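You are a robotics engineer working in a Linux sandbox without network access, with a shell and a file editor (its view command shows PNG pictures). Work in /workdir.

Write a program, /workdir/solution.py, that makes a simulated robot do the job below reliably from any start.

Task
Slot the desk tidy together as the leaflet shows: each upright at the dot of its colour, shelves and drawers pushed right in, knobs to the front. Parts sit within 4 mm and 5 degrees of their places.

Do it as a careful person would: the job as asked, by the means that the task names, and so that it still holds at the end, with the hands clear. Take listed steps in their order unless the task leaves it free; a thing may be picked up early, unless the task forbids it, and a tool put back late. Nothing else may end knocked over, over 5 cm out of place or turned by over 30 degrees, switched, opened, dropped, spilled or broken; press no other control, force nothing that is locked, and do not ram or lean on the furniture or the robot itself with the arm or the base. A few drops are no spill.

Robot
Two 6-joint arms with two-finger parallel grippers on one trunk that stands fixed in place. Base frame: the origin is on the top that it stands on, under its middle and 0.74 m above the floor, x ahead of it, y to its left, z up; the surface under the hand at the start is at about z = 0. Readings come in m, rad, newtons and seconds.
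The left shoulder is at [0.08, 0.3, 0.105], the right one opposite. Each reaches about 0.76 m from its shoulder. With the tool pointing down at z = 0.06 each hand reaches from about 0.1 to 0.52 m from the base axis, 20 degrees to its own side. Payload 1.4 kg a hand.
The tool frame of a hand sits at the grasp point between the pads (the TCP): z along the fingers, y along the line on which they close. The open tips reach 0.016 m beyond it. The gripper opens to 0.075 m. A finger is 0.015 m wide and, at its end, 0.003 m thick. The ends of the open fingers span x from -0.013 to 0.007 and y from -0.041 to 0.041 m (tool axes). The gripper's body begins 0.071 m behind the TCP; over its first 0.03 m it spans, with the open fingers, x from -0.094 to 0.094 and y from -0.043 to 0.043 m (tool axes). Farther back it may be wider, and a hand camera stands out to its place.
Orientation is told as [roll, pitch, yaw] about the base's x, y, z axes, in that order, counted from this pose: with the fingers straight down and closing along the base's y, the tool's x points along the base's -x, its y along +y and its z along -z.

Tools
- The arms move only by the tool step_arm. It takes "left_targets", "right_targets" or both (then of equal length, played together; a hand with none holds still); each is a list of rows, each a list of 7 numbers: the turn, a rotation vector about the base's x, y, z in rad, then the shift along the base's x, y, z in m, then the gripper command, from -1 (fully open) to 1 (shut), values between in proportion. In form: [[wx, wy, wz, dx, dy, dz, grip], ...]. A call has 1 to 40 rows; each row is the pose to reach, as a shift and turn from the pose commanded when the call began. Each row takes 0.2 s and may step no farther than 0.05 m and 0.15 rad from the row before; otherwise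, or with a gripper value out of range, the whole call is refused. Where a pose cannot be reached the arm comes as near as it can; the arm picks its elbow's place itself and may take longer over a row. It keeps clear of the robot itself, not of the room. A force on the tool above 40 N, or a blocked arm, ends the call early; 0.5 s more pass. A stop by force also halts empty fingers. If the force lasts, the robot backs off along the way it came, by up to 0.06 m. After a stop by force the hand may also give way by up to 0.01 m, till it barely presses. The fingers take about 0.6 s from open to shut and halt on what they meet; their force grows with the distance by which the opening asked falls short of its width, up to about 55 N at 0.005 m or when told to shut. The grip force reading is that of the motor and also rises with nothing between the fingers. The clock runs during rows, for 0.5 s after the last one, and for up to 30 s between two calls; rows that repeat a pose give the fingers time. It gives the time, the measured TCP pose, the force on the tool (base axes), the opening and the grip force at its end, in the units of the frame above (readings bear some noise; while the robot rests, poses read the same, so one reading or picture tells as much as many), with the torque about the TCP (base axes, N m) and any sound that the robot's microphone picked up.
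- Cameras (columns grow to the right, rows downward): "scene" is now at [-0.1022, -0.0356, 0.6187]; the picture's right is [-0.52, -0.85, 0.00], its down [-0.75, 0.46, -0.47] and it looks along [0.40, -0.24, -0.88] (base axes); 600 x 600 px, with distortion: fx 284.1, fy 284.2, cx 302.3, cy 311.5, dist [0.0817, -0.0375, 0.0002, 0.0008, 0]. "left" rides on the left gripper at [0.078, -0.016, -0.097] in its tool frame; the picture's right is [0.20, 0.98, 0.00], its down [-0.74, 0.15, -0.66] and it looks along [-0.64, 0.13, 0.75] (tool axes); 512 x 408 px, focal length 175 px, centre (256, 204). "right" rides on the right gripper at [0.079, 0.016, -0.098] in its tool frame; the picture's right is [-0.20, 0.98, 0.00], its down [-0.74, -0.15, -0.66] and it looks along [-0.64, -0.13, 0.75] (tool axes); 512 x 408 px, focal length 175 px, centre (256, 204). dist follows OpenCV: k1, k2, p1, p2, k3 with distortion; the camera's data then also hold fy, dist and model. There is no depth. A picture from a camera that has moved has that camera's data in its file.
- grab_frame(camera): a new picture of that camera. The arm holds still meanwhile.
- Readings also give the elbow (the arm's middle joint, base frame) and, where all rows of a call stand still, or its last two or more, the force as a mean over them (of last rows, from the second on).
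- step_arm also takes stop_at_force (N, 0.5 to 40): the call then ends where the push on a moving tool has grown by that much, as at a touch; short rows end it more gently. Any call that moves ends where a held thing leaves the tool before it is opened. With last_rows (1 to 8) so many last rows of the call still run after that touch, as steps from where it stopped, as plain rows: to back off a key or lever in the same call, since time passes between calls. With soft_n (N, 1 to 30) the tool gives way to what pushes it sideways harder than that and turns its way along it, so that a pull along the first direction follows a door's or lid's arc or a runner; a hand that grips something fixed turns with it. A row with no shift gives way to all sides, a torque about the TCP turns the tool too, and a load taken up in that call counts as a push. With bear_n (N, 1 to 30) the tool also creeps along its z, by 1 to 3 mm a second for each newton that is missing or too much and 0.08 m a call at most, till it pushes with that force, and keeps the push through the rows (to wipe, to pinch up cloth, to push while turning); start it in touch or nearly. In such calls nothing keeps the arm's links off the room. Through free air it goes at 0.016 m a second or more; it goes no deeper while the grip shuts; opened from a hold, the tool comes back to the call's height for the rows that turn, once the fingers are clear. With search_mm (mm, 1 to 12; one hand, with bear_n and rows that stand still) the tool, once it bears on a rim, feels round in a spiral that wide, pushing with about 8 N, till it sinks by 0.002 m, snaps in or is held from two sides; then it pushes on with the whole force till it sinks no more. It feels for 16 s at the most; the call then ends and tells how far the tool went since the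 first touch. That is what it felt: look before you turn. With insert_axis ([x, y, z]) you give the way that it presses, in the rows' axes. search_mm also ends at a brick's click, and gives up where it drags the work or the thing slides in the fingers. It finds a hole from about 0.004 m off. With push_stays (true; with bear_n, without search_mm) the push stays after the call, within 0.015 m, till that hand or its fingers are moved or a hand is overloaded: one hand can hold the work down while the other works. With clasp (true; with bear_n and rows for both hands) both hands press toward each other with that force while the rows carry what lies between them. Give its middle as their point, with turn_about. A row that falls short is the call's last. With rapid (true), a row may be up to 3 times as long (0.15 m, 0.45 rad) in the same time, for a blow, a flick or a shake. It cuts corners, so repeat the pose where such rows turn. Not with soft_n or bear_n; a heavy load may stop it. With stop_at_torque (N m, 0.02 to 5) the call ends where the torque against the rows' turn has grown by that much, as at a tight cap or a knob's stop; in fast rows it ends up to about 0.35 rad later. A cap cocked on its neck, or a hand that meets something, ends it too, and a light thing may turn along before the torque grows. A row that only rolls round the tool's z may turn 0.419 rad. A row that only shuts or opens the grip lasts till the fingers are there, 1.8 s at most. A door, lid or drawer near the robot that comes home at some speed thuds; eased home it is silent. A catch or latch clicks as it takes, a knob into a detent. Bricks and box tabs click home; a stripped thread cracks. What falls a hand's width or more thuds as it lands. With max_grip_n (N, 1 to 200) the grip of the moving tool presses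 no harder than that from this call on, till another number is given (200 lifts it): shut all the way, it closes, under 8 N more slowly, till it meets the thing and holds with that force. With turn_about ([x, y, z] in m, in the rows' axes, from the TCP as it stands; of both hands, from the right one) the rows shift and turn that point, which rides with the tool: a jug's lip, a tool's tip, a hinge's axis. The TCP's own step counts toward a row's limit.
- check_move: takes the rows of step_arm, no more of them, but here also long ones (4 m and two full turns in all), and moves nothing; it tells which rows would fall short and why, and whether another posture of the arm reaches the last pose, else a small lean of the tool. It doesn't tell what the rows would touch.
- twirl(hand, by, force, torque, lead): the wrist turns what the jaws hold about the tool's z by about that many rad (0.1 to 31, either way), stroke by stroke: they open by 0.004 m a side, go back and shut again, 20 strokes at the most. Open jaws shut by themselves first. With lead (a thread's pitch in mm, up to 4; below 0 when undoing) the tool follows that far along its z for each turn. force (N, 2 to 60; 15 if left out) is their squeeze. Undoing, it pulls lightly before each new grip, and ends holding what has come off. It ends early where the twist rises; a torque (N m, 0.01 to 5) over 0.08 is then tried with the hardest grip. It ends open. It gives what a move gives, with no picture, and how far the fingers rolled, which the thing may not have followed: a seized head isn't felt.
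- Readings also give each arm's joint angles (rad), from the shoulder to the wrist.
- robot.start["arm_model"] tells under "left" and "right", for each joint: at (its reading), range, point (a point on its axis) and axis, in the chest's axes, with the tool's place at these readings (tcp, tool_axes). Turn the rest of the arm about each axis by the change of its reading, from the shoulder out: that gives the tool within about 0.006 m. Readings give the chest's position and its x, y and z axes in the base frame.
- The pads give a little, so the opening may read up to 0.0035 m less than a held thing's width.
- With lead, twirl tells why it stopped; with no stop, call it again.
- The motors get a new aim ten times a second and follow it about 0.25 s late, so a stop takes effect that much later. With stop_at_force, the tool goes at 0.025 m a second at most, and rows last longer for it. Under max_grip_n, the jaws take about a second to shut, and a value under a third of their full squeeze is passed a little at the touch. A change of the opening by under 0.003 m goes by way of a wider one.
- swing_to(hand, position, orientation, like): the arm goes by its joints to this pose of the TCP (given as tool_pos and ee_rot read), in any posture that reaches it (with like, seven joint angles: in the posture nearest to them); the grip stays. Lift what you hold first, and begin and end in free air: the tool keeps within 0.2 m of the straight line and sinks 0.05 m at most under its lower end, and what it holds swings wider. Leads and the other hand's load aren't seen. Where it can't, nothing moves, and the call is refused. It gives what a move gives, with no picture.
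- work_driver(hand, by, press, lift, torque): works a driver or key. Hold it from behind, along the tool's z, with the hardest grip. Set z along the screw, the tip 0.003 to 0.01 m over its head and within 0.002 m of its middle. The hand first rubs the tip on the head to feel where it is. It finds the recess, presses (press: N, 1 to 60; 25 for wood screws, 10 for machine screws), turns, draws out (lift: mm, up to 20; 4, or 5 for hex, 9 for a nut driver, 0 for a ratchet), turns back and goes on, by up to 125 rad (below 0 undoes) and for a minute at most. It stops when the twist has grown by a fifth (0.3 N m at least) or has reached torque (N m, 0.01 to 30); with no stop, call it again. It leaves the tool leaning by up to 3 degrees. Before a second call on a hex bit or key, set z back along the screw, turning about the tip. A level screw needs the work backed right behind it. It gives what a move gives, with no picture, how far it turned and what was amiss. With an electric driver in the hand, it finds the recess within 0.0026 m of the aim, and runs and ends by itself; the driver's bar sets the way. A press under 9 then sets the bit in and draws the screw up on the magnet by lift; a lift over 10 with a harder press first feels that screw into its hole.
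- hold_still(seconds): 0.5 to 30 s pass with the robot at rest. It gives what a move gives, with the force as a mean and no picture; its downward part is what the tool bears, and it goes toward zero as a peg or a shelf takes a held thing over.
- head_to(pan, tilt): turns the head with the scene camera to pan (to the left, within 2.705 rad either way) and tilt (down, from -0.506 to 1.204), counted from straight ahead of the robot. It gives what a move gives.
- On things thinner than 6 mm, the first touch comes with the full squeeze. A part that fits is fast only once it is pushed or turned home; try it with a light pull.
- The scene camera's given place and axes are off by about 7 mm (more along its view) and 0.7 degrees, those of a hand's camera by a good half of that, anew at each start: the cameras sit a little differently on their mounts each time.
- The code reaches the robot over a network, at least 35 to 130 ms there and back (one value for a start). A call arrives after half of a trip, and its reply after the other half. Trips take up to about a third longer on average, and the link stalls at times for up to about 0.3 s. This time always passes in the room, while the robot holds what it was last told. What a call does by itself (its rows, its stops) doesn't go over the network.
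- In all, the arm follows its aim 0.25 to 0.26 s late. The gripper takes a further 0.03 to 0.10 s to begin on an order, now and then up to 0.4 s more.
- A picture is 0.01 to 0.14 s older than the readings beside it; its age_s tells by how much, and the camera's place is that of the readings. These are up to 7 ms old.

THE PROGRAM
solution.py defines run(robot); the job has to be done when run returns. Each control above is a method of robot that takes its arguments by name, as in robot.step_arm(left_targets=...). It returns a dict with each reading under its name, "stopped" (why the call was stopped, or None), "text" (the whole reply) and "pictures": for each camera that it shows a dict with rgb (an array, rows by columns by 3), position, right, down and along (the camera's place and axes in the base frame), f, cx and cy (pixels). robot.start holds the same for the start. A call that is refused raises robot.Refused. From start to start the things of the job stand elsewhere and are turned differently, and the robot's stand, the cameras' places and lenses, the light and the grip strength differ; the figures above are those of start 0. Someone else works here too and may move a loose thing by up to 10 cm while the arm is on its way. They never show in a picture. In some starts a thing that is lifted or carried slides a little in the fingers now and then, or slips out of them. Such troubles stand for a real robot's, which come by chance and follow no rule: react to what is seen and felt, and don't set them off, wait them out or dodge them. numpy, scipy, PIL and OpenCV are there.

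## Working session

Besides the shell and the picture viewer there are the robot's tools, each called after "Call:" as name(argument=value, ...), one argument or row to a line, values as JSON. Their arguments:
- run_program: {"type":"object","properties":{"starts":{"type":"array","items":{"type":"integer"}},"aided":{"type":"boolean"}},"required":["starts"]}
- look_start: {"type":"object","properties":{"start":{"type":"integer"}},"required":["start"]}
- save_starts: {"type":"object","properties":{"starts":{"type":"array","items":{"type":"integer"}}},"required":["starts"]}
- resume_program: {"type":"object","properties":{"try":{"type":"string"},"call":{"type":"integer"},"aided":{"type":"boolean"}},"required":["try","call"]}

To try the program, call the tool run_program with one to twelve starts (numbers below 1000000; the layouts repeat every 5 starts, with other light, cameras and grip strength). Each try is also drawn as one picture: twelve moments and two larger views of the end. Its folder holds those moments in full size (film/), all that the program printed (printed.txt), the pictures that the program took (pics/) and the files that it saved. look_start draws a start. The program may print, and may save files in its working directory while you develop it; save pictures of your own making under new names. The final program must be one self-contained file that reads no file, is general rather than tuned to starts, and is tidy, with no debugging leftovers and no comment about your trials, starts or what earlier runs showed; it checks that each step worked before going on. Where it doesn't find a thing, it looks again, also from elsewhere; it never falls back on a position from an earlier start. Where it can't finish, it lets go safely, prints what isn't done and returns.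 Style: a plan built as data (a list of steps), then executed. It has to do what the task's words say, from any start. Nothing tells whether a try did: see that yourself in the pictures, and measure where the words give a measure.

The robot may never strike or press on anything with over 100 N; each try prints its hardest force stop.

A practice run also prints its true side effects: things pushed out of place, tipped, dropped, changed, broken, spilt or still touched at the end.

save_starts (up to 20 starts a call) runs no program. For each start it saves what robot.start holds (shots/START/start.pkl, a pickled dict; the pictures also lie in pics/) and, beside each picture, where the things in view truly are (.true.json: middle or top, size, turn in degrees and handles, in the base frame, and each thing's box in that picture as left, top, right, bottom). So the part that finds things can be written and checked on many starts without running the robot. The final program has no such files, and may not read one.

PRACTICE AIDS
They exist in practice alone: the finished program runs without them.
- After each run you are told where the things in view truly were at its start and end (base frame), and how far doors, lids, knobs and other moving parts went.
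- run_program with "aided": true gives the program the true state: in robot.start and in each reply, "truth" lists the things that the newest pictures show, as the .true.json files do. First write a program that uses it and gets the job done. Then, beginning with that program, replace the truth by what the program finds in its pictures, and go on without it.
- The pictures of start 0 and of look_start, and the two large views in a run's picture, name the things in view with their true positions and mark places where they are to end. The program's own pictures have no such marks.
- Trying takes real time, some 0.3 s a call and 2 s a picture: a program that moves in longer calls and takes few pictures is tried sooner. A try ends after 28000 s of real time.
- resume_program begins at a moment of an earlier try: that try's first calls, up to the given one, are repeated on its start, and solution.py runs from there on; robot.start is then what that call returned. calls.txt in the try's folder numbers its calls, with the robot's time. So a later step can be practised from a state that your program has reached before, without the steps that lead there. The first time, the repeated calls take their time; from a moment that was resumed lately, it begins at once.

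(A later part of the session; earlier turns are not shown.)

```bash
cd /workdir; ls; wc -l src/*.py; ls dev; cat dev/build.sh; cat dev/e4.py
```

```text
debug.txt
dev
pics
runs
shots
solution.py
src
start0
v
     6 src/_head.py
   126 src/a_geom.py
   210 src/b_shape.py
    94 src/c_parts.py
   421 src/d_vision.py
   120 src/e_kin.py
   204 src/f_room.py
   202 src/g_arm.py
   303 src/h_bench.py
   101 src/i_survey.py
   171 src/j_kinds.py
   351 src/k_choose.py
   190 src/l_handle.py
   314 src/m_tuck.py
    89 src/n_run.py
  2902 total
build.sh
c1.py
c10.py
c11.py
c2.py
c3.py
c4.py
c5.py
c6.py
c7.py
c8.py
c9.py
chk.py
d007.pkl
d1.py
d2.py
d2.sh
debug.txt
dry.py
e1.py
e2.py
e3.py
e4.py
e5.py
e6.py
ed.py
f1.py
f2.py
final.py
holds.sh
k1.py
k2.py
k3.py
k4.py
kin0.py
l.sh
lib.py
log.pkl
m1.py
m10.py
m11.py
m12.py
m13.py
m14.py
m15.py
m16.py
m17.py
m18.py
m19.py
m2.py
m20.py
m21.py
m22.py
m3.py
m4.py
m5.py
m6.py
m7.py
m8.py
m9.py
many.sh
mode.py
mont.py
mounts.pkl
o.sh
one.py
p1.py
p_tmp.py
phys.py
prelude.py
pv.py
r1.py
r2.py
r3.py
r4.py
r5.py
r6.py
r7.py
rnd.sh
rs.sh
s1.py
s2.py
s3.py
s4.py
sl.py
sq.sh
src_old
stub.py
stubs.sh
sum.sh
t1.py
t2.py
t3.py
t4.py
t5.py
t6.py
t7.py
t8.py
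t9.py
tl.sh
tr.py
trace.pkl
v1.py
v2.py
v3.py
v4.py
x1.py
x2.py
x3.py
x4.py
xbase.py
zoom.py
#!/bin/bash
cd /workdir; cat src/[a-y]_*.py dev/prelude.py "$@" > solution.py
PEEK = False
def peek(t, tag, play=None):
    a = t.hold.arm; F = t.mouth[:3, :3].T @ a.force * t.signs; m = t.measured; seen = ''
    if PEEK and play != 0:
        with supposing(t.bench):
            view = a.look(); b = t.bench; r = b.base
            fit = Fit(view, b.group(r, r.pose), freedom(view.pose, 2, 0.6), b.strangers(r), 8)
            r.seat = fit.motion @ r.pose
            refit_held(b, t.hold, view); seen = t.measured
    debug(f'  > {tag:8s}', m, 'F', F.round(1), 'seen', seen)
_run = run
def run(robot):
    try: _run(robot)
    finally: save_log()
def peek_push(b, a, step, depth): debug('  > nudge', round(depth, 1), ((b.base.pose @ step.mouth)[:3, :3].T @ a.force).round(1))
```

```bash
cd /workdir; cat src/_head.py src/a_geom.py src/b_shape.py src/c_parts.py
```

```text
"""Slots the desk tidy together.

Solid models of the kit are laid on the edges in the cameras' pictures. That tells where things stand and, bit by
bit, how the arms truly differ from their readings. PLAN, near the end, lists the steps; run carries them out.
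"""

from contextlib import contextmanager, suppress
from dataclasses import dataclass, replace
from functools import cache, cached_property, partial
from itertools import cycle, islice, permutations, product
from operator import itemgetter

import cv2
import numpy as np
from scipy.spatial import ConvexHull
from scipy.spatial.transform import Rotation

MM = 0.001
DEG = np.pi / 180
HANDS = ("left", "right")
X, Y, Z = np.eye(3)


# ---------------------------------------------------------------- poses

def turn(vector):
    """Rotation matrix of a rotation vector."""
    return cv2.Rodrigues(np.array(vector, float))[0]


def turn_vector(matrix):
    """Rotation vector of a rotation matrix."""
    return Rotation.from_matrix(matrix[:3, :3]).as_rotvec()


def frame(rotation=None, origin=(0, 0, 0)):
    pose = np.eye(4)
    if rotation is not None:
        pose[:3, :3] = rotation
    pose[:3, 3] = origin
    return pose


def frames(rotations, origins):
    """Many poses at once."""
    poses = np.tile(np.eye(4), (len(origins), 1, 1))
    poses[:, :3, :3], poses[:, :3, 3] = rotations, origins
    return poses


def shift(x=0.0, y=0.0, z=0.0):
    return frame(None, (x, y, z))


def spin(x=0.0, y=0.0, z=0.0):
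    return frame(turn((x, y, z)))


def inverse(pose):
    return frame(pose[:3, :3].T, -pose[:3, :3].T @ pose[:3, 3])


def apply(pose, points):
    return np.asarray(points) @ pose[:3, :3].T + pose[:3, 3]


def apply_each(poses, points):
    """The points under each of many poses."""
    return points @ poses[:, :3, :3].transpose(0, 2, 1) + poses[:, None, :3, 3]


def twist_pose(twist):
    """Pose of six numbers: shift, then rotation vector."""
    return frame(turn(twist[3:]), twist[:3])


def pose_twist(pose):
    return np.r_[pose[:3, 3], turn_vector(pose)]


def at(x=0.0, y=0.0, z=0.0):
    """A shift given in mm."""
    return shift(x * MM, y * MM, z * MM)


def on_table(x, y, yaw):
    return frame(turn((0, 0, yaw)), (x, y, 0))


def heading(pose):
    return np.arctan2(pose[1, 0], pose[0, 0])


def flattened(pose):
    return on_table(*pose[:2, 3], heading(pose))


def turn_between(first, last):
    return norm(turn_vector(inverse(first) @ last))


def apart(first, last):
    """How far two poses are from each other, with a turn counted as the way of a point 0.1 m out."""
    return norm(last[:3, 3] - first[:3, 3]) + 0.1 * turn_between(first, last)


def between(first, last, share):
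    """The pose a share of the way along the straight line from first to last."""
    rotation = turn(share * turn_vector(last[:3, :3] @ first[:3, :3].T)) @ first[:3, :3]
    return frame(rotation, first[:3, 3] + share * (last[:3, 3] - first[:3, 3]))


def grid(*axes):
    """All combinations of the values of some axes, one to a row."""
    return np.stack(np.meshgrid(*axes, indexing="ij"), axis=-1).reshape(-1, len(axes))


def best_first(options):
    """Options that each begin with a score: sorted by it, and without it."""
    return [option[1:] for option in sorted(options, key=lambda option: -option[0])]


def norm(vectors):
    return np.linalg.norm(vectors, axis=-1)


def cross(a, b):
    return np.stack([a[..., 1] * b[..., 2] - a[..., 2] * b[..., 1],
                     a[..., 2] * b[..., 0] - a[..., 0] * b[..., 2],
                     a[..., 0] * b[..., 1] - a[..., 1] * b[..., 0]], axis=-1)


# ---------------------------------------------------------------- solid models

PAINTS = {
    "white": (200, 200, 198), "table": (132, 97, 67), "pine": (170, 142, 98), "board": (83, 130, 160),
    "red": (192, 80, 77), "yellow": (205, 172, 77), "green": (82, 146, 94), "blue": (70, 100, 166),
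    "pink": (185, 114, 128), "mint": (116, 160, 120), "purple": (130, 110, 162), "black": (35, 35, 35)}
PAINT_INDEX = {name: index for index, name in enumerate(PAINTS)}
PAINT_RGB = np.array(list(PAINTS.values()), float)


class Prism:
    """An outline (mm) drawn out along one axis; the outline's coordinates are the other two axes."""

    def __init__(self, outline, axis, low, high, paint="white"):
        outline = np.array(outline, float) * MM
        following = np.roll(outline, -1, axis=0)
        if np.sum(outline[:, 0] * following[:, 1] - outline[:, 1] * following[:, 0]) < 0:
            outline = outline[::-1]
        self.corner = outline
        self.side = np.roll(outline, -1, axis=0) - outline
        self.outward = self.side[:, ::-1] * (1, -1) / norm(self.side)[:, None]
        self.axis, self.plane = axis, [k for k in range(3) if k != axis]
        self.low, self.high = sorted((low * MM, high * MM))
        self.paint = PAINT_INDEX[paint]
        self.bounds = np.array([self.lift(outline.min(0), self.low), self.lift(outline.max(0), self.high)])

    def lift(self, flat, level):
        points = np.zeros(np.shape(flat)[:-1] + (3,))
        points[..., self.plane] = flat
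        points[..., self.axis] = level
        return points

    def encloses(self, flat):
        above = flat[:, 1:] - self.corner[:, 1]
        spans = (above < 0) != (above < self.side[:, 1])
        edge = self.corner[:, 0] + above * self.side[:, 0] / (self.side[:, 1] + 1e-12)
        return np.sum(spans & (flat[:, :1] < edge), axis=1) % 2 == 1

    def contains(self, points):
        level = points[:, self.axis]
        return (level > self.low) & (level < self.high) & self.encloses(points[:, self.plane])

    def cast(self, eye, rays):
        """Ray parameter of the first hit (inf for none) and the normal there."""
        reach, normal = np.full(len(rays), np.inf), np.zeros((len(rays), 3))
        slabs = (self.bounds[:, None] - eye) / (rays + 1e-12)
        near = np.flatnonzero(np.maximum(slabs.min(0).max(1), 0) <= slabs.max(0).min(1))
        if len(near) == 0:
            return reach, normal
        flat, rise, start = rays[near][:, self.plane], rays[near, self.axis] + 1e-12, eye[self.plane]
        facing = flat @ self.outward.T
        t = np.sum((self.corner - start) * self.outward, axis=1) / np.minimum(facing, -1e-12)
        along = (t * (flat @ self.side.T) + np.sum((start - self.corner) * self.side, axis=1))
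        level = eye[self.axis] + t * rise[:, None]
        t[(facing >= 0) | (t < 0) | (along < 0) | (along > np.sum(self.side ** 2, axis=1))
          | (level < self.low) | (level > self.high)] = np.inf
        wall = t.min(1)
        cap = (np.where(rise > 0, self.low, self.high) - eye[self.axis]) / rise
        cap[(cap < 0) | ~self.encloses(start + cap[:, None] * flat)] = np.inf
        reach[near] = np.minimum(wall, cap)
        normal[near] = np.where((cap < wall)[:, None], self.lift(0 * flat, -np.sign(rise)),
                                self.lift(self.outward[t.argmin(1)], 0))
        return reach, normal

    def inner_points(self):
        return self.lift(0.6 * self.corner + 0.4 * self.corner.mean(0), (self.low + self.high) / 2)

    def edges(self):
        for level in (self.low, self.high):
            yield from zip(self.lift(self.corner, level), self.lift(self.corner + self.side, level))
        sharp = self.corner[np.sum(self.outward * np.roll(self.outward, 1, axis=0), axis=1) < 0.8]
        yield from zip(self.lift(sharp, self.low), self.lift(sharp, self.high))


def rectangle(u0, u1, v0, v1):
    return [(u0, v0), (u1, v0), (u1, v1), (u0, v1)]


def circle(u, v, radius, sides=12):
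    angle = (np.arange(sides) + 0.5) * 2 * np.pi / sides
    radius = radius * 2 / (1 + np.cos(np.pi / sides))
    return np.c_[u + radius * np.cos(angle), v + radius * np.sin(angle)]


def mirrored(half):
    """A whole outline from its right half."""
    return list(half) + [(-u, v) for u, v in reversed(half) if u]


def band(outline, axis, low, high):
    """The piece of an outline that lies between two levels of one coordinate."""
    outline = list(np.array(outline, float))
    for level, sign in ((low, 1), (high, -1)):
        kept = []
        for first, last in zip(outline, outline[1:] + outline[:1]):
            a, b = sign * (first[axis] - level), sign * (last[axis] - level)
            kept += [first] * int(a >= 0) + ([first + (last - first) * a / (a - b)] if a * b < 0 else [])
        outline = kept
    return outline


def block(x0, x1, y0, y1, z0, z1, paint="white"):
    return Prism(rectangle(x0, x1, y0, y1), 2, z0, z1, paint)


def spot(outline, axis, level, paint):
    return Prism(outline, axis, level - 0.03, level + 0.03, paint)


class Hull:
    """The convex wrapping of some corners."""

    def __init__(self, corners):
        wrap = ConvexHull(corners)
        self.corners, self.facets = corners[wrap.vertices], corners[wrap.simplices]
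        self.planes = np.unique(wrap.equations.round(5), axis=0)
        self.bounds = np.array([corners.min(0), corners.max(0)])

    def distance(self, points):
        return (points @ self.planes[:, :3].T + self.planes[:, 3]).max(-1)

    @cache
    def dots(self, spacing):
        """The corners, and points strewn over the surface."""
        share = np.array([(i, j, 24 - i - j) for i in range(25) for j in range(25 - i)]) / 24
        points = np.r_[self.corners, (share @ self.facets).reshape(-1, 3)]
        first = np.unique(np.floor(points / spacing + 0.37), axis=0, return_index=True)[1]
        return points[np.union1d(first, np.arange(len(self.corners)))]

    def patches(self, count):
        """Points that each stand for an equal share of the surface, and the normals there."""
        normals = cross(self.facets[:, 1] - self.facets[:, 0], self.facets[:, 2] - self.facets[:, 0])
        chosen = np.searchsorted(np.cumsum(norm(normals)), (np.arange(count) + 0.5) / count * norm(normals).sum())
        u, v = np.outer((0.7549, 0.5698), np.arange(count)) % 1
        shares = np.c_[np.minimum(u, v), np.abs(u - v), 1 - np.maximum(u, v)]
        return np.einsum("nk,nkc->nc", shares, self.facets[chosen]), (normals / norm(normals)[:, None])[chosen]


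class Shape:
    """Prisms and thin painted marks on them, with points strung along all their real edges."""

    SPACING = 2.5 * MM

    def __init__(self, solids, marks=()):
        self.solids, self.prisms = list(solids), list(solids) + list(marks)
        points, tangents = self.string(edge for solid in self.solids for edge in solid.edges())
        real = self.is_crease(points, tangents)
        points, tangents = points[real], tangents[real]
        for mark in marks:
            level = (mark.low + mark.high) / 2
            rim = self.string(zip(mark.lift(mark.corner, level), mark.lift(mark.corner + mark.side, level)))
            points, tangents = np.r_[points, rim[0]], np.r_[tangents, rim[1]]
        unique = np.sort(np.unique(np.round(points / (0.6 * MM)), axis=0, return_index=True)[1])
        self.points, self.tangents = points[unique], tangents[unique]
        self.hull = Hull(np.concatenate([solid.lift(solid.corner, level) for solid in self.solids
                                         for level in (solid.low, solid.high)]))
        self.bounds, self.middle = self.hull.bounds, self.hull.bounds.mean(0)
        self.paint = self.solids[0].paint

    def string(self, edges):
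        points, tangents = [], []
        for first, last in edges:
            length = norm(last - first)
            count = max(1, round(length / self.SPACING))
            points.append(first + np.outer((np.arange(count) + 0.5) / count, last - first))
            tangents.append(np.tile((last - first) / length, (count, 1)))
        return np.concatenate(points), np.concatenate(tangents)

    def contains(self, points):
        return np.any([solid.contains(points) for solid in self.solids], axis=0)

    def flips(self, pose):
        """A pose, and those in which the shape is turned over in the same place."""
        return [pose @ shift(*self.middle) @ spin(*np.pi * axis) @ shift(*-self.middle) for axis in (0 * X, X, Y, Z)]

    def is_crease(self, points, tangents):
        first = cross(tangents, np.array([0.36, 0.48, 0.8]))
        first /= norm(first)[:, None]
        second = cross(tangents, first)
        filled = sum(self.contains(points + 0.1 * MM * (np.cos(angle) * first + np.sin(angle) * second))
                     .astype(int) for angle in (np.arange(12) + 0.3) * np.pi / 6)
        return (filled > 0) & (filled < 12) & (filled != 6)


class Wires(Shape):
    """Bare lines (mm) that hide nothing."""

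    def __init__(self, lines):
        lines = [np.array(line, float) * MM for line in lines]
        self.points, self.tangents = self.string(edge for line in lines for edge in zip(line, line[1:]))
        self.prisms, self.bounds = [], np.zeros((2, 3))


def cast(bodies, eye, rays):
    """First hits of rays on (shape, pose) pairs: ray parameter, normal, paint and the body's index."""
    reach, normal = np.full(len(rays), np.inf), np.zeros((len(rays), 3))
    paint, owner = np.full(len(rays), -1), np.full(len(rays), -1)
    for index, (shape, pose) in enumerate(bodies):
        local_eye, local = apply(inverse(pose), eye), rays @ pose[:3, :3]
        slabs = (shape.bounds[:, None] + [[[-MM]], [[MM]]] - local_eye) / (local + 1e-12)
        near = np.flatnonzero(np.maximum(slabs.min(0).max(1), 0) <= slabs.max(0).min(1))
        for prism in shape.prisms if len(near) else ():
            t, n = prism.cast(local_eye, local[near])
            closer = t < reach[near]
            hit = near[closer]
            reach[hit], normal[hit] = t[closer], n[closer] @ pose[:3, :3].T
            paint[hit], owner[hit] = prism.paint, index
    return reach, normal, paint, owner


# ---------------------------------------------------------------- the kit, in mm
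# Each part's own frame is turned as it stands in the tidy: x to the right, y to the back, z up.

SLOT_X = {"red": -96.5, "yellow": -36.5, "green": 36.5, "blue": 96.5}
SHELF_LEVELS = (57.5, 102.0)
PANEL_Y, RAIL_Y, BOARD_Y = -39.3, 25.0, 45.3


def base_shape():
    edges = [-111] + [x + side for x in SLOT_X.values() for side in (-4.75, 4.75)] + [111]
    solids = [block(-105, 105, -50, 50, 0, 5), block(-111, 111, -58, -36.2, 0, 20),
              block(-111, 111, 30.2, 42.1, 0, 20), block(-111, 111, 48.6, 58, 0, 20),
              block(-111, -80.2, 42.1, 48.6, 0, 20), block(80.2, 111, 42.1, 48.6, 0, 20)]
    solids += [block(left, right, -36.2, 30.2, 0, 20) for left, right in zip(edges[::2], edges[1::2])]
    return Shape(solids, [spot(circle(x, -52.6, 4.3), 2, 20, colour) for colour, x in SLOT_X.items()])


def upright_shape(colour, left, right):
    """left and right tell the grooves of each face: "panel", or the number of shelves."""
    profile = [(-36, 7), (-35, 6), (29, 6), (30, 7), (30, 20), (42, 20), (42, 148), (28.3, 148), (28.3, 134),
               (21.7, 134), (21.7, 148), (0, 148), (-16, 142.5), (-48, 117), (-48, 20), (-36, 20)]
    solids = [Prism(profile, 0, -1.5, 1.5)]
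    for side, grooves in ((-1, left), (1, right)):
        if grooves == "panel":
            axis, cuts = 0, [PANEL_Y - 3.3, PANEL_Y + 3.3]
        else:
            axis, cuts = 1, [level + rise for level in SHELF_LEVELS[:grooves] for rise in (0, 6.6)]
        cuts = [-200] + cuts + [200]
        solids += [Prism(band(profile, axis, low, high), 0, 1.5 * side, 4.5 * side)
                   for low, high in zip(cuts[::2], cuts[1::2])]
    marks = [spot(circle(3, 130, 8.5), 0, side, colour) for side in (-4.5, 4.5)]
    return Shape(solids, marks + [spot(rectangle(-3.8, 3.8, 0.5, 18), 2, 148, colour)])


def board_shape():
    return Shape([Prism(mirrored([(80, 6), (80, 20), (101, 20), (101, 124)]), 1, -3, 3, "board")])


def rail_shape():
    notch = [(-7.2, 0), (-4.8, 5), (-4.8, 14), (4.8, 14), (4.8, 5), (7.2, 0)]
    outline = [(SLOT_X[colour] + x, z) for colour in ("green", "blue") for x, z in notch]
    outline += [(111, 0), (111, 34), (105, 40)]
    outline += [(26 * np.cos(a), 41 + 26 * np.sin(a)) for a in np.linspace(-0.04, 1.4, 6)]
    ears = [spot(circle(x, 52.8, 4.8), 1, -3, "black") for x in (-15.2, 15.2)]
    return Shape([Prism(mirrored(outline), 1, -3, 3)], ears)


def panel_shape():
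    outline = mirrored([(33, 0), (35, 2), (35, 74), (16, 74), (13.5, 68), (7.5, 63.3), (0, 62)])
    return Shape([Prism(outline, 1, -3, 3)], [spot(circle(0, 35, 20, 16), 1, -3, "yellow")])


def shelf_shape():
    return Shape([Prism(mirrored([(26.5, -45), (28.5, -43), (28.5, 43), (26.5, 45)]), 2, 0, 6)])


def drawer_shape(paint):
    solids = [block(-24.5, 24.5, -44, 44, 0, 3, paint), Prism(circle(0, 18, 6.5, 10), 1, -56, -51),
              Prism(circle(0, 18, 3.5, 8), 1, -51, -44)]
    for side in (-1, 1):
        solids += [block(*sorted((21.5 * side, 24.5 * side)), -44, 44, 0, 35, paint),
                   block(-24.5, 24.5, *sorted((41 * side, 44 * side)), 0, 35, paint)]
    return Shape(solids)


def rest_shape():
    return Shape([block(-125, 125, y - 5, y + 5, 0, 14, "pine") for y in (-22, 22)])


# ---------------------------------------------------------------- the gripper, in mm in the tool's frame

def finger_lines(hand, opening):
    """The edges of the two fingers that stand out in the hand's own camera."""
    lines = []
    for near, (bend, top) in ((True, ((25.2, -53.8), -61.5)), (False, ((22.9, -48.5), -68))):
        outer = [(5.9, 2.7, 15), (5.9, 7.5, -11.7), (5.9, *bend), (5.9, bend[0], top)]
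        outer += [(-24, bend[0], top)] * near
        side = -1 if near == (hand == "left") else 1
        lines += [[(x, side * (y + opening / MM / 2), z) for x, y, z in line]
                  for line in (outer, [(-5.3, -0.5, 14.9), (-48.4, 2.1, -32.2)])]
    return lines


def gripper_lumps(opening):
    """Corners of convex lumps that together cover the fingers and the gripper's body."""
    cuts = [(-6, 0, 3, 16), (-30, 1, 7.6, -12), (-66, 3, 25, -50), (-90, 4, 25.5, -68)]
    lumps = []
    for side in (-1, 1):
        rings = [[(x, side * (y + opening / MM / 2), z) for x in (6, back) for y in (inner, outer)]
                 for back, inner, outer, z in cuts]
        lumps += [lower + upper for lower, upper in zip(rings, rings[1:])]
    lumps.append([(x, y, z) for x in (6, -94) for y in (-48, 48) for z in (-63, -100)])
    lumps.append([(x, y, z) for x in (-14, -74) for y in (-30, 30) for z in (-100, -165)])
    return np.array(lumps) * MM
```

```bash
cd /workdir; cat src/d_vision.py
```

```text
# ---------------------------------------------------------------- pictures

TABLE = np.array([(0.05, -0.93), (0.56, 0.93)])
HEADINGS = np.arange(-84, 90, 12) * DEG
SURE, LIKELY = 0.72, 0.41


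class View:
    """A picture with its lens, and the camera's pose as read and as believed."""

    def __init__(self, picture):
        self.rgb = cv2.GaussianBlur(picture["rgb"].astype(np.float32), (0, 0), 0.5)
        self.focal = np.array([picture["f"], picture.get("fy", picture["f"])])
        self.centre = np.array([picture["cx"], picture["cy"]]) - 0.5
        self.dist = np.array(picture.get("dist", np.zeros(5)), float)
        axes = Rotation.from_matrix(np.c_[picture["right"], picture["down"], picture["along"]])
        self.read = frame(axes.as_matrix(), picture["position"])
        self.pose = self.read.copy()
        self.size = np.array(self.rgb.shape[1::-1])
        self.blind = np.zeros(self.rgb.shape[:2], bool)

    def pixels(self, points):
        """Where points given in the camera's frame fall in the picture."""
        flat = points[..., :2] / np.maximum(points[..., 2:], 1e-3)
        if self.dist.any():
            k1, k2, p1, p2, _ = self.dist
            x, y = flat[..., 0], flat[..., 1]
            r2 = np.minimum(x * x + y * y, 2.0)
            scale = 1 + k1 * r2 + k2 * r2 * r2
            flat = np.stack([x * scale + 2 * p1 * x * y + p2 * (r2 + 2 * x * x),
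                             y * scale + 2 * p2 * x * y + p1 * (r2 + 2 * y * y)], axis=-1)
        return flat * self.focal + self.centre

    def pixels_per_mm(self, point):
        return MM * self.focal[0] / norm(self.pose[:3, 3] - point)

    def rays(self, pixels):
        """Directions in the camera's frame, with a depth of one."""
        flat = (np.asarray(pixels, float) - self.centre) / self.focal
        if self.dist.any():
            flat = cv2.undistortPoints(flat.reshape(-1, 1, 2), np.eye(3), self.dist).reshape(flat.shape)
        return np.concatenate([flat, np.ones(flat.shape[:-1] + (1,))], axis=-1)

    def shows(self, pixels, border=2):
        inside = np.all((pixels > border) & (pixels < self.size - 1 - border), axis=-1)
        column, row = np.moveaxis(np.clip(np.round(pixels), 0, self.size - 1).astype(int), -1, 0)
        return inside & ~self.blind[row, column]

    def colours(self, pixels):
        mesh = pixels.reshape(len(pixels), -1, 2).astype(np.float32)
        found = cv2.remap(self.rgb, mesh, None, cv2.INTER_CUBIC, borderMode=cv2.BORDER_REPLICATE)
        return found.reshape(pixels.shape[:-1] + (3,))

    def covered(self, lumps, rim):
        """The pixels that convex lumps (sets of points in the base frame) cover, widened by a rim."""
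        mask = np.zeros(self.blind.shape, np.uint8)
        for lump in lumps:
            local = apply(inverse(self.pose), lump)
            if local[:, 2].max() > 0.01:
                pixels = np.clip(self.pixels(local[local[:, 2] > 0.01]), -3000, 3000)
                cv2.fillConvexPoly(mask, cv2.convexHull(pixels.round().astype(np.int32)), 1)
        return cv2.dilate(mask, np.ones((2 * rim + 1,) * 2, np.uint8)) > 0

    @cached_property
    def likeness(self):
        """How much each pixel looks like each paint, with the light judged by the table's wood."""
        tint = np.log(self.rgb + 8)
        wood = (np.diff(tint, axis=2) < -0.15).all(2) & ~self.blind
        if wood.sum() > 2000:
            tint += np.log(np.add(PAINTS["table"], 8)) - np.median(tint[wood], axis=0)
        likeness = []
        for name, rgb in PAINTS.items():
            miss = tint - np.log(np.add(rgb, 8), dtype=np.float32)
            light = miss.mean(2)
            hue = np.sum((miss - light[..., None]) ** 2, axis=2) / (0.12 if name in SLOT_X else 0.08) ** 2
            likeness.append(np.exp(-0.5 * (hue + ((light - np.clip(light, -1.1, 0.4)) / 0.15) ** 2)))
        return np.stack(likeness, axis=-1)

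    def read_off(self, layers, points, hidden):
        """The values of some layers of this picture at points of the base frame; zero where these cannot be seen."""
        local = apply(inverse(self.pose), points)
        pixels = self.pixels(local)
        column, row = np.moveaxis(np.clip(np.round(pixels), 0, self.size - 1).astype(int), -1, 0)
        seen = (local[..., 2] > 0.03) & self.shows(pixels) & ~hidden[row, column]
        return layers[row, column] * seen[..., None]

    def likeness_at(self, points, hidden):
        return self.read_off(self.likeness, points, hidden)


def sketch(bodies, eye, size=36):
    """The points that an eye sees on some bodies, their paints, and points on the table all round them."""
    corners = np.concatenate([apply(pose, shape.hull.corners) for shape, pose in bodies])
    shadow = eye + (corners - eye) * eye[2] / np.maximum(eye[2] - corners[:, 2:], 0.2 * eye[2])
    ground = grid(*np.linspace(shadow.min(0) - 0.02, shadow.max(0) + 0.02, size).T[:2], [0.0])
    reach, _, paint, _ = cast(bodies, eye, ground - eye)
    hit = paint >= 0
    near = cv2.dilate(hit.reshape(size, size).astype(np.uint8), np.ones((5, 5))).ravel() > 0
    random = np.random.default_rng(0)
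    on, off = (random.permutation(np.flatnonzero(chosen))[:count] for chosen, count in ((hit, 140), (near & ~hit, 90)))
    return eye + (ground - eye)[on] * reach[on, None], paint[on], ground[off]


def colour_votes(likeness, paints, around):
    """How much the likenesses speak for paints at points on a thing, or for bare table at points around it."""
    table = likeness[..., PAINT_INDEX["table"]]
    if around:
        return table - likeness[..., np.setdiff1d(paints, PAINT_INDEX["pine"])].max(-1, initial=0)
    return np.take_along_axis(likeness, np.broadcast_to(paints, table.shape)[..., None], -1)[..., 0] - table


def likely_spots(view, bodies, hidden, area, count):
    """The spots in an area of the table (two corners) at which the colours of rigidly joined bodies show best."""
    cell, pad = 8 * MM, 42
    xs, ys = (np.arange(round(low / cell) - pad, round(high / cell) + pad) * cell for low, high in zip(*area))
    points, paints, _ = sketch(bodies, np.array([0, -0.25, 0.7]))
    ring = sketch(bodies, 5 * Z)[2]
    levels = np.round(points[:, 2] / 0.012).astype(int)
    planes = {level: view.likeness_at(grid(xs, ys, [0.012 * level]).reshape(len(xs), len(ys), 3), hidden)
              for level in {0, *levels}}
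    layers = {key: colour_votes(planes[key[0]], key[1], False) / len(points) for key in set(zip(levels, paints))}
    bare = np.maximum(*(colour_votes(planes[level], paints, True) for level in (0, levels.max())))
    maps = [layers[key] for key in zip(levels, paints)] + [bare / len(ring)] * len(ring)
    score = np.zeros((len(HEADINGS), len(xs) - 2 * pad, len(ys) - 2 * pad), np.float32)
    for total, yaw in zip(score, HEADINGS):
        cells = np.clip(np.round(apply(spin(z=yaw), np.r_[points, ring])[:, :2] / cell).astype(int), -pad, pad) + pad
        for layer, (i, j) in zip(maps, cells):
            total += layer[i:i + total.shape[0], j:j + total.shape[1]]
    score, spots = score.max(0), []
    for _ in range(count):
        i, j = np.unravel_index(score.argmax(), score.shape)
        spots.append((xs[i + pad], ys[j + pad]))
        score[max(i - 4, 0):i + 5, max(j - 4, 0):j + 5] = -np.inf
    return spots


def likely_places(view, bodies, hidden, area, count):
    """Poses on the table at which the bodies' silhouette best suits the picture, each with its score."""
    moves, places = grid(*[np.arange(-5, 6) * 5 * MM] * 2, [0.0]), []
    for (x, y), yaw in product(likely_spots(view, bodies, hidden, area, 4), HEADINGS):
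        place = on_table(x, y, yaw)
        points, paints, ring = sketch([(shape, place @ pose) for shape, pose in bodies], view.pose[:3, 3])
        if len(points) > 20:
            own, bare = (colour_votes(view.likeness_at(dots + moves[:, None], hidden), paints, around).mean(1)
                         for dots, around in ((points, False), (ring, True)))
            score = np.minimum((own + bare) / 2, 1.5 * own)
            places.append((score.max(), shift(*moves[score.argmax()]) @ place))
    return sorted(places, key=itemgetter(0), reverse=True)[:count]


def evolve(merit, seeds, rounds):
    """The best amounts by some merit, drawn ever closer round the best so far; rounds gives (setting, draws)."""
    random, spread = np.random.default_rng(0), 1.0
    for setting, draws in rounds:
        tries = seeds[random.integers(len(seeds), size=draws)]
        tries = np.r_[seeds, 0 * seeds[:1], tries + spread * random.normal(size=tries.shape)]
        seeds, spread = tries[np.argsort(-merit(tries, setting))[:12]], spread * 0.42
    return seeds[0]


def likely_bearing(view, groups, twists):
    """The amounts of some twists of the camera with which groups of bodies best suit the picture's colours."""
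    points, paints, ring = map(np.concatenate, zip(*[sketch(group, view.pose[:3, 3]) for group in groups]))

    def merit(tries, _):
        motions = np.array([screw(-twists @ amounts) for amounts in tries])
        own, bare = (colour_votes(view.likeness_at(apply_each(motions, dots), view.blind), paints[::3], around).sum(1)
                     for dots, around in ((points[::3], False), (ring[::3], True)))
        return own + bare - 0.5 * np.sum(tries ** 2, axis=1)

    return evolve(merit, np.zeros((1, twists.shape[1])), [(None, 400)] * 4)


class Silhouette:
    """Tells for many poses how well a shape would cover what shows in its paints, apart from some known lumps."""

    def __init__(self, views, shape, lumps):
        self.shape, self.sheets = shape, []
        own, wood = [shape.paint, shape.prisms[-1].paint], [PAINT_INDEX["table"], PAINT_INDEX["pine"]]
        for view in views:
            votes = view.likeness[..., own].max(-1) - view.likeness[..., wood].max(-1) - 0.2
            self.sheets.append((view, votes[..., None], view.covered(lumps, 2)))

    def votes(self, points):
        return np.array([view.read_off(votes, points, hidden)[..., 0] for view, votes, hidden in self.sheets])

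    def merit(self, poses, count):
        dots, normals = self.shape.hull.patches(count)
        points, normals = apply_each(poses, dots), normals @ poses[:, :3, :3].transpose(0, 2, 1)
        rays = np.array([points - view.pose[:3, 3] for view, _, _ in self.sheets])
        facing = np.abs(np.sum(rays * normals, axis=-1)) / norm(rays)
        lowest = apply_each(poses, self.shape.hull.corners)[..., 2].min(1)
        return np.mean(facing * self.votes(points), axis=(0, 2)) - 5 * np.abs(lowest - np.clip(lowest, 0, 0.02))

    def refined(self, poses, spreads, kept):
        """The best of some poses and of others drawn ever closer round them."""
        random, middle = np.random.default_rng(0), self.shape.middle
        for spread in spreads:
            steps = spread * random.normal(size=(len(poses), 15, 6)).reshape(-1, 6)
            turns = Rotation.from_rotvec(steps[:, 3:] / norm(middle - self.shape.bounds[0]))
            moves = frames(turns.as_matrix(), steps[:, :3])
            poses = np.r_[poses, np.repeat(poses, 15, axis=0) @ shift(*middle) @ moves @ shift(*-middle)]
            poses = poses[np.argsort(-self.merit(poses, 150))[:kept]]
        return poses

    def likely_poses(self, area):
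        """The best poses over an area of the table (two corners), with the shape also turned over in each way."""
        random, count, middle = np.random.default_rng(0), 20000, self.shape.middle
        spots = grid(*[np.arange(low, high, 0.008) for low, high in zip(*area)], np.arange(0.005, 0.1, 0.01))
        chance = np.maximum(self.votes(spots).mean(0), 0.01) ** 4
        poses = frames(Rotation.random(count, random_state=0).as_matrix(),
                       random.choice(spots, count, p=chance / chance.sum())) @ shift(*-middle)
        lowest = apply_each(poses, self.shape.hull.corners)[..., 2].min(1)
        poses[:, 2, 3] += np.clip(lowest, 0, 0.02) - lowest
        poses = self.refined(poses[np.argsort(-self.merit(poses, 40))[:200]], (0.01, 0.006), 100)
        for _ in range(4):
            for start in self.shape.flips(poses[0]):
                yield self.refined(start[None], (0.006, 0.004, 0.002, 0.001), 8)[0]
            corners = np.sort(apply_each(poses, grid(*self.shape.bounds.T)), axis=1)
            poses = poses[np.argsort(np.abs(corners - corners[0]).mean((1, 2)) < 0.008, kind="stable")]


def freedom(pivot, shifts_mm, turns_deg):
    """Twists (columns) for shifts along and turns about the axes of a pivot pose, each one spread large."""
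    axes, origin = pivot[:3, :3].T, pivot[:3, 3]
    twists = np.r_[np.c_[axes, 0 * axes] * MM, np.c_[cross(origin, axes), axes] * DEG]
    spreads = np.r_[np.broadcast_to(shifts_mm, 3), np.broadcast_to(turns_deg, 3)].astype(float)
    return (twists * spreads[:, None])[spreads > 0].T


def screw(twist):
    """The motion that a twist leads to."""
    move, rotation = twist[:3], twist[3:]
    bent = cross(rotation, move)
    return frame(turn(rotation), move + bent / 2 + cross(rotation, bent) / 6)


def unscrew(motion):
    """The twist that leads to a small motion."""
    rotation = turn_vector(motion)
    return np.r_[motion[:3, 3] - cross(rotation, motion[:3, 3]) / 2, rotation]


class Outline:
    """The visible edge points of some bodies in a view, and the picture's edges found across each."""

    def __init__(self, view, bodies, others, reach):
        eye = inverse(view.pose)
        bodies = [(shape, eye @ pose) for shape, pose in bodies]
        scene = bodies + [(shape, eye @ pose) for shape, pose in others]
        points = np.concatenate([apply(pose, shape.points) for shape, pose in bodies])
        tangents = np.concatenate([shape.tangents @ pose[:3, :3].T for shape, pose in bodies])
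        pixels = view.pixels(points)
        along = view.pixels(points + tangents * Shape.SPACING) - pixels
        length = norm(along) + 1e-9
        thinned = np.diff(np.floor(np.cumsum(np.minimum(length / 2.5, 1))), prepend=0) > 0
        keep = np.flatnonzero(thinned & (points[:, 2] > 0.03) & view.shows(pixels))
        keep = keep[(1 - cast(scene, np.zeros(3), points[keep])[0]) * norm(points[keep]) < 0.4 * MM]
        self.view, self.count = view, len(keep)
        self.points, self.pixels = points[keep], pixels[keep]
        along = along[keep] / length[keep, None]
        self.normals = along[:, ::-1] * (1, -1)
        if self.count:
            self.find_edges(along, self.expected_contrast(scene, eye), reach)

    def expected_contrast(self, scene, eye):
        """The change of log colour across each edge; none where the background is unknown."""
        up, height = eye[:3, 2], self.view.pose[2, 3]
        rays = self.view.rays(np.r_[self.pixels + 0.6 * self.normals, self.pixels - 0.6 * self.normals])
        _, normal, paint, _ = cast(scene, np.zeros(3), rays)
        colour = PAINT_RGB[paint] * (0.58 + 0.42 * np.maximum(normal @ up, -0.3))[:, None]
        ground = apply(self.view.pose, rays * (height / np.maximum(-rays @ up, 1e-6))[:, None])
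        on_top = (paint < 0) & np.all((ground[:, :2] > TABLE[0]) & (ground[:, :2] < TABLE[1]), axis=1)
        colour[paint < 0] = np.nan
        colour[on_top] = PAINTS["table"]
        return np.nan_to_num(np.log(colour[:self.count] / colour[self.count:]))

    def find_edges(self, along, contrast, reach):
        steps = np.arange(-reach - 1, reach + 1.01, 0.5)
        lines = self.pixels[:, None] + steps[None, :, None] * self.normals[:, None]
        colour = np.maximum(sum(self.view.colours(lines + k * along[:, None]) for k in (-1, 0, 1)) / 3, 0)
        slope = norm(colour[:, 2:] - colour[:, :-2]) * self.view.shows(lines[:, 1:-1], 0)
        before, peak, after = slope[:, :-2], slope[:, 1:-1], slope[:, 2:]
        place = steps[2:-2] + 0.25 * (after - before) / np.maximum(2 * peak - before - after, 1e-6)
        size = peak * 170 / (colour[:, 2:-2].mean(2) + 35)
        strength = np.where((peak >= before) & (peak > after) & (peak > 3.5), 1 - 150 / (size ** 2 + 150), 0)
        change = np.log((colour[:, 4:] + 8) / (colour[:, :-4] + 8))
        light = contrast.mean(1, keepdims=True)
        hue = norm(contrast - light)[:, None]
        same_hue = np.clip(np.einsum("nsc,nc->ns", change, contrast - light) / (0.2 * hue ** 2 + 1e-9), 0, 1)
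        same_light = (change.sum(2) * light > 0) | (np.abs(light) < np.where(hue > 0.2, 0.6, 0.3))
        strength *= np.where(hue > 0.2, same_hue, 1) * same_light
        best = np.argsort(-strength, axis=1)[:, :2 + reach // 2]
        self.weight = np.clip(np.hypot(hue / 0.45, light / 0.7), 0.2, 1)[:, 0]
        self.strength = np.take_along_axis(strength, best, 1)
        self.offset = np.where(self.strength > 0, np.take_along_axis(place, best, 1), 1e3)

    def travel(self, motion):
        """How far each point goes across its edge, in pixels, if the bodies move so in the camera's frame."""
        return np.sum((self.view.pixels(apply(motion, self.points)) - self.pixels) * self.normals, axis=1)

    def slopes(self, twists):
        return np.stack([self.travel(screw(twist * 0.01)) * 100 for twist in twists.T], axis=1)

    def support(self, travel, width):
        """Each point's best edge: how well it fits, and how far off it lies."""
        miss = self.offset - travel[:, None]
        match = self.strength * np.exp(-0.5 * (miss / width) ** 2)
        best = match.argmax(1)
        rows = np.arange(self.count)
        return match[rows, best], miss[rows, best]

    def search(self, twists, reach, start):
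        """The amounts of the twists that lay the most points on edges."""
        slopes = self.slopes(twists).astype(np.float32)
        steps = np.arange(-reach - 1, reach + 1.01, 0.5)
        rows = (np.arange(self.count) * len(steps)).astype(np.int32)

        def merit(tries, width):
            match = self.strength[:, None] * np.exp(-0.5 * ((self.offset[:, None] - steps[:, None]) / width) ** 2)
            table = (match.max(2) * self.weight[:, None]).ravel()
            cells = np.clip(2 * (tries.astype(np.float32) @ slopes.T + reach + 1) + 0.5, 0, len(steps) - 1)
            score = table[cells.astype(np.int32) + rows].sum(1) / self.weight.sum()
            return score - 0.004 * np.sum((tries + start) ** 2, axis=1)

        return evolve(merit, -start[None], ((2.0, 2500), (1.6, 800), (1.2, 600), (0.9, 500), (0.8, 400)))


class HeldOutline(Outline):
    """The outline of a part in the fingers: its shading is unknown, and its few cross edges tell the most."""

    def expected_contrast(self, scene, eye):
        return np.zeros((self.count, 3))

    def find_edges(self, along, contrast, reach):
        super().find_edges(along, contrast, reach)
        rarity = np.sum((self.normals @ self.normals.T) ** 8, axis=1) ** -0.75
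        self.weight = 0.6 * rarity / rarity.mean()


class ShadedOutline(Outline):
    """The outline of a part in the tidy, where shadows may turn light and dark round."""

    def expected_contrast(self, scene, eye):
        contrast = super().expected_contrast(scene, eye)
        return contrast - 0.5 * contrast.mean(1, keepdims=True)


class Fit:
    """Lays the edges of rigidly joined bodies on those of a picture.

    twists (base frame) tell how the bodies may lie off their given poses. motion is the correction,
    quality the share of the visible outline that was found, and count the number of points on it.
    """

    def __init__(self, view, bodies, twists, others=(), reach=10, traced=Outline):
        eye = inverse(view.pose)
        rotation = eye[:3, :3]
        turns = rotation @ twists[3:]
        local = np.r_[rotation @ twists[:3] + cross(eye[:3, 3], turns.T).T, turns]
        self.amounts = np.zeros(twists.shape[1])
        self.motion, self.quality, self.count = np.eye(4), 0.0, 0
        self.doubt = twists @ twists.T
        for span in ([reach] if reach > 3 else []) + [3, 2]:
            outline = traced(view, [(shape, self.motion @ pose) for shape, pose in bodies], others, span)
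            if outline.count < 12:
                self.quality = 0.0
                return
            step = outline.search(local, span, self.amounts) if span > 3 else 0 * self.amounts
            slopes = outline.slopes(local)
            for width in (1.0, 0.8, 0.6, 0.5) if span > 2 else (0.5, 0.45, 0.4):
                match, miss = outline.support(outline.travel(screw(local @ step)), width)
                weighted = slopes.T * match * outline.weight / 0.6 ** 2
                firmness = weighted @ slopes + np.eye(len(step))
                step = step + np.linalg.solve(firmness, weighted @ np.clip(miss, -3, 3) - self.amounts - step)
            self.amounts = self.amounts + step
            self.motion = screw(twists @ step) @ self.motion
        match, _ = outline.support(outline.travel(screw(local @ step)), 0.8)
        self.outline, self.match, self.count = outline, match, outline.count
        self.quality = np.average(match, weights=outline.weight)
        self.doubt = twists @ np.linalg.solve(firmness, twists.T)

    @property
    def is_likely(self):
        """Whether more of the outline was found than chance gives; a long outline gains less by chance."""
        return self.quality > np.interp(self.count, (400, 800), (0.41, 0.3))


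def mark_votes(view, shape, pose):
    """How well the picture shows the right paints in the direction of a body's middle and of its marks."""
    marks = [prism.inner_points() for prism in shape.prisms if prism.paint != shape.paint]
    points, eye = apply(pose, np.vstack([shape.middle, *marks])), view.pose[:3, 3]
    return colour_votes(view.likeness_at(points, view.blind), cast([(shape, pose)], eye, points - eye)[2], False).mean()


def likely_lie(views, body, others, lumps, area, steadiness):
    """The share found of the outline of a body that has tumbled from its pose, and the pose that suits best.

    steadiness is how much each radian of turning counts against a pose.
    """
    shape, before = body
    silhouette = Silhouette(views, shape, lumps)

    def judged(pose):
        plainest = sorted(views, key=lambda view: Outline(view, [(shape, pose)], others, 2).count)[-2:]
        qualities = []
        for view, spread in zip(cycle(plainest), (6, 4, 2, 2)):
            pivot = pose @ shift(*shape.middle)
            fit = Fit(view, [(shape, pose)], freedom(pivot, spread, spread), others,
                      round(4 + 2.5 * spread * view.pixels_per_mm(pivot[:3, 3])))
            pose = fit.motion @ pose if fit.quality > LIKELY else pose
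            qualities.append(fit.quality)
        quality, marks = np.mean(qualities[2:]), np.mean([mark_votes(view, shape, pose) for view in views])
        score = quality + 0.3 * marks + silhouette.merit(pose[None], 150)[0] - steadiness * turn_between(before, pose)
        debug("   lie", round(score, 2), np.round(qualities, 2), round(marks, 2), tw(pose @ shift(*shape.middle)))
        return score, quality, pose

    best = max(map(judged, [before, *silhouette.likely_poses(area)]), key=itemgetter(0))[2]
    return max(map(judged, shape.flips(best)), key=itemgetter(0))[1:]
```

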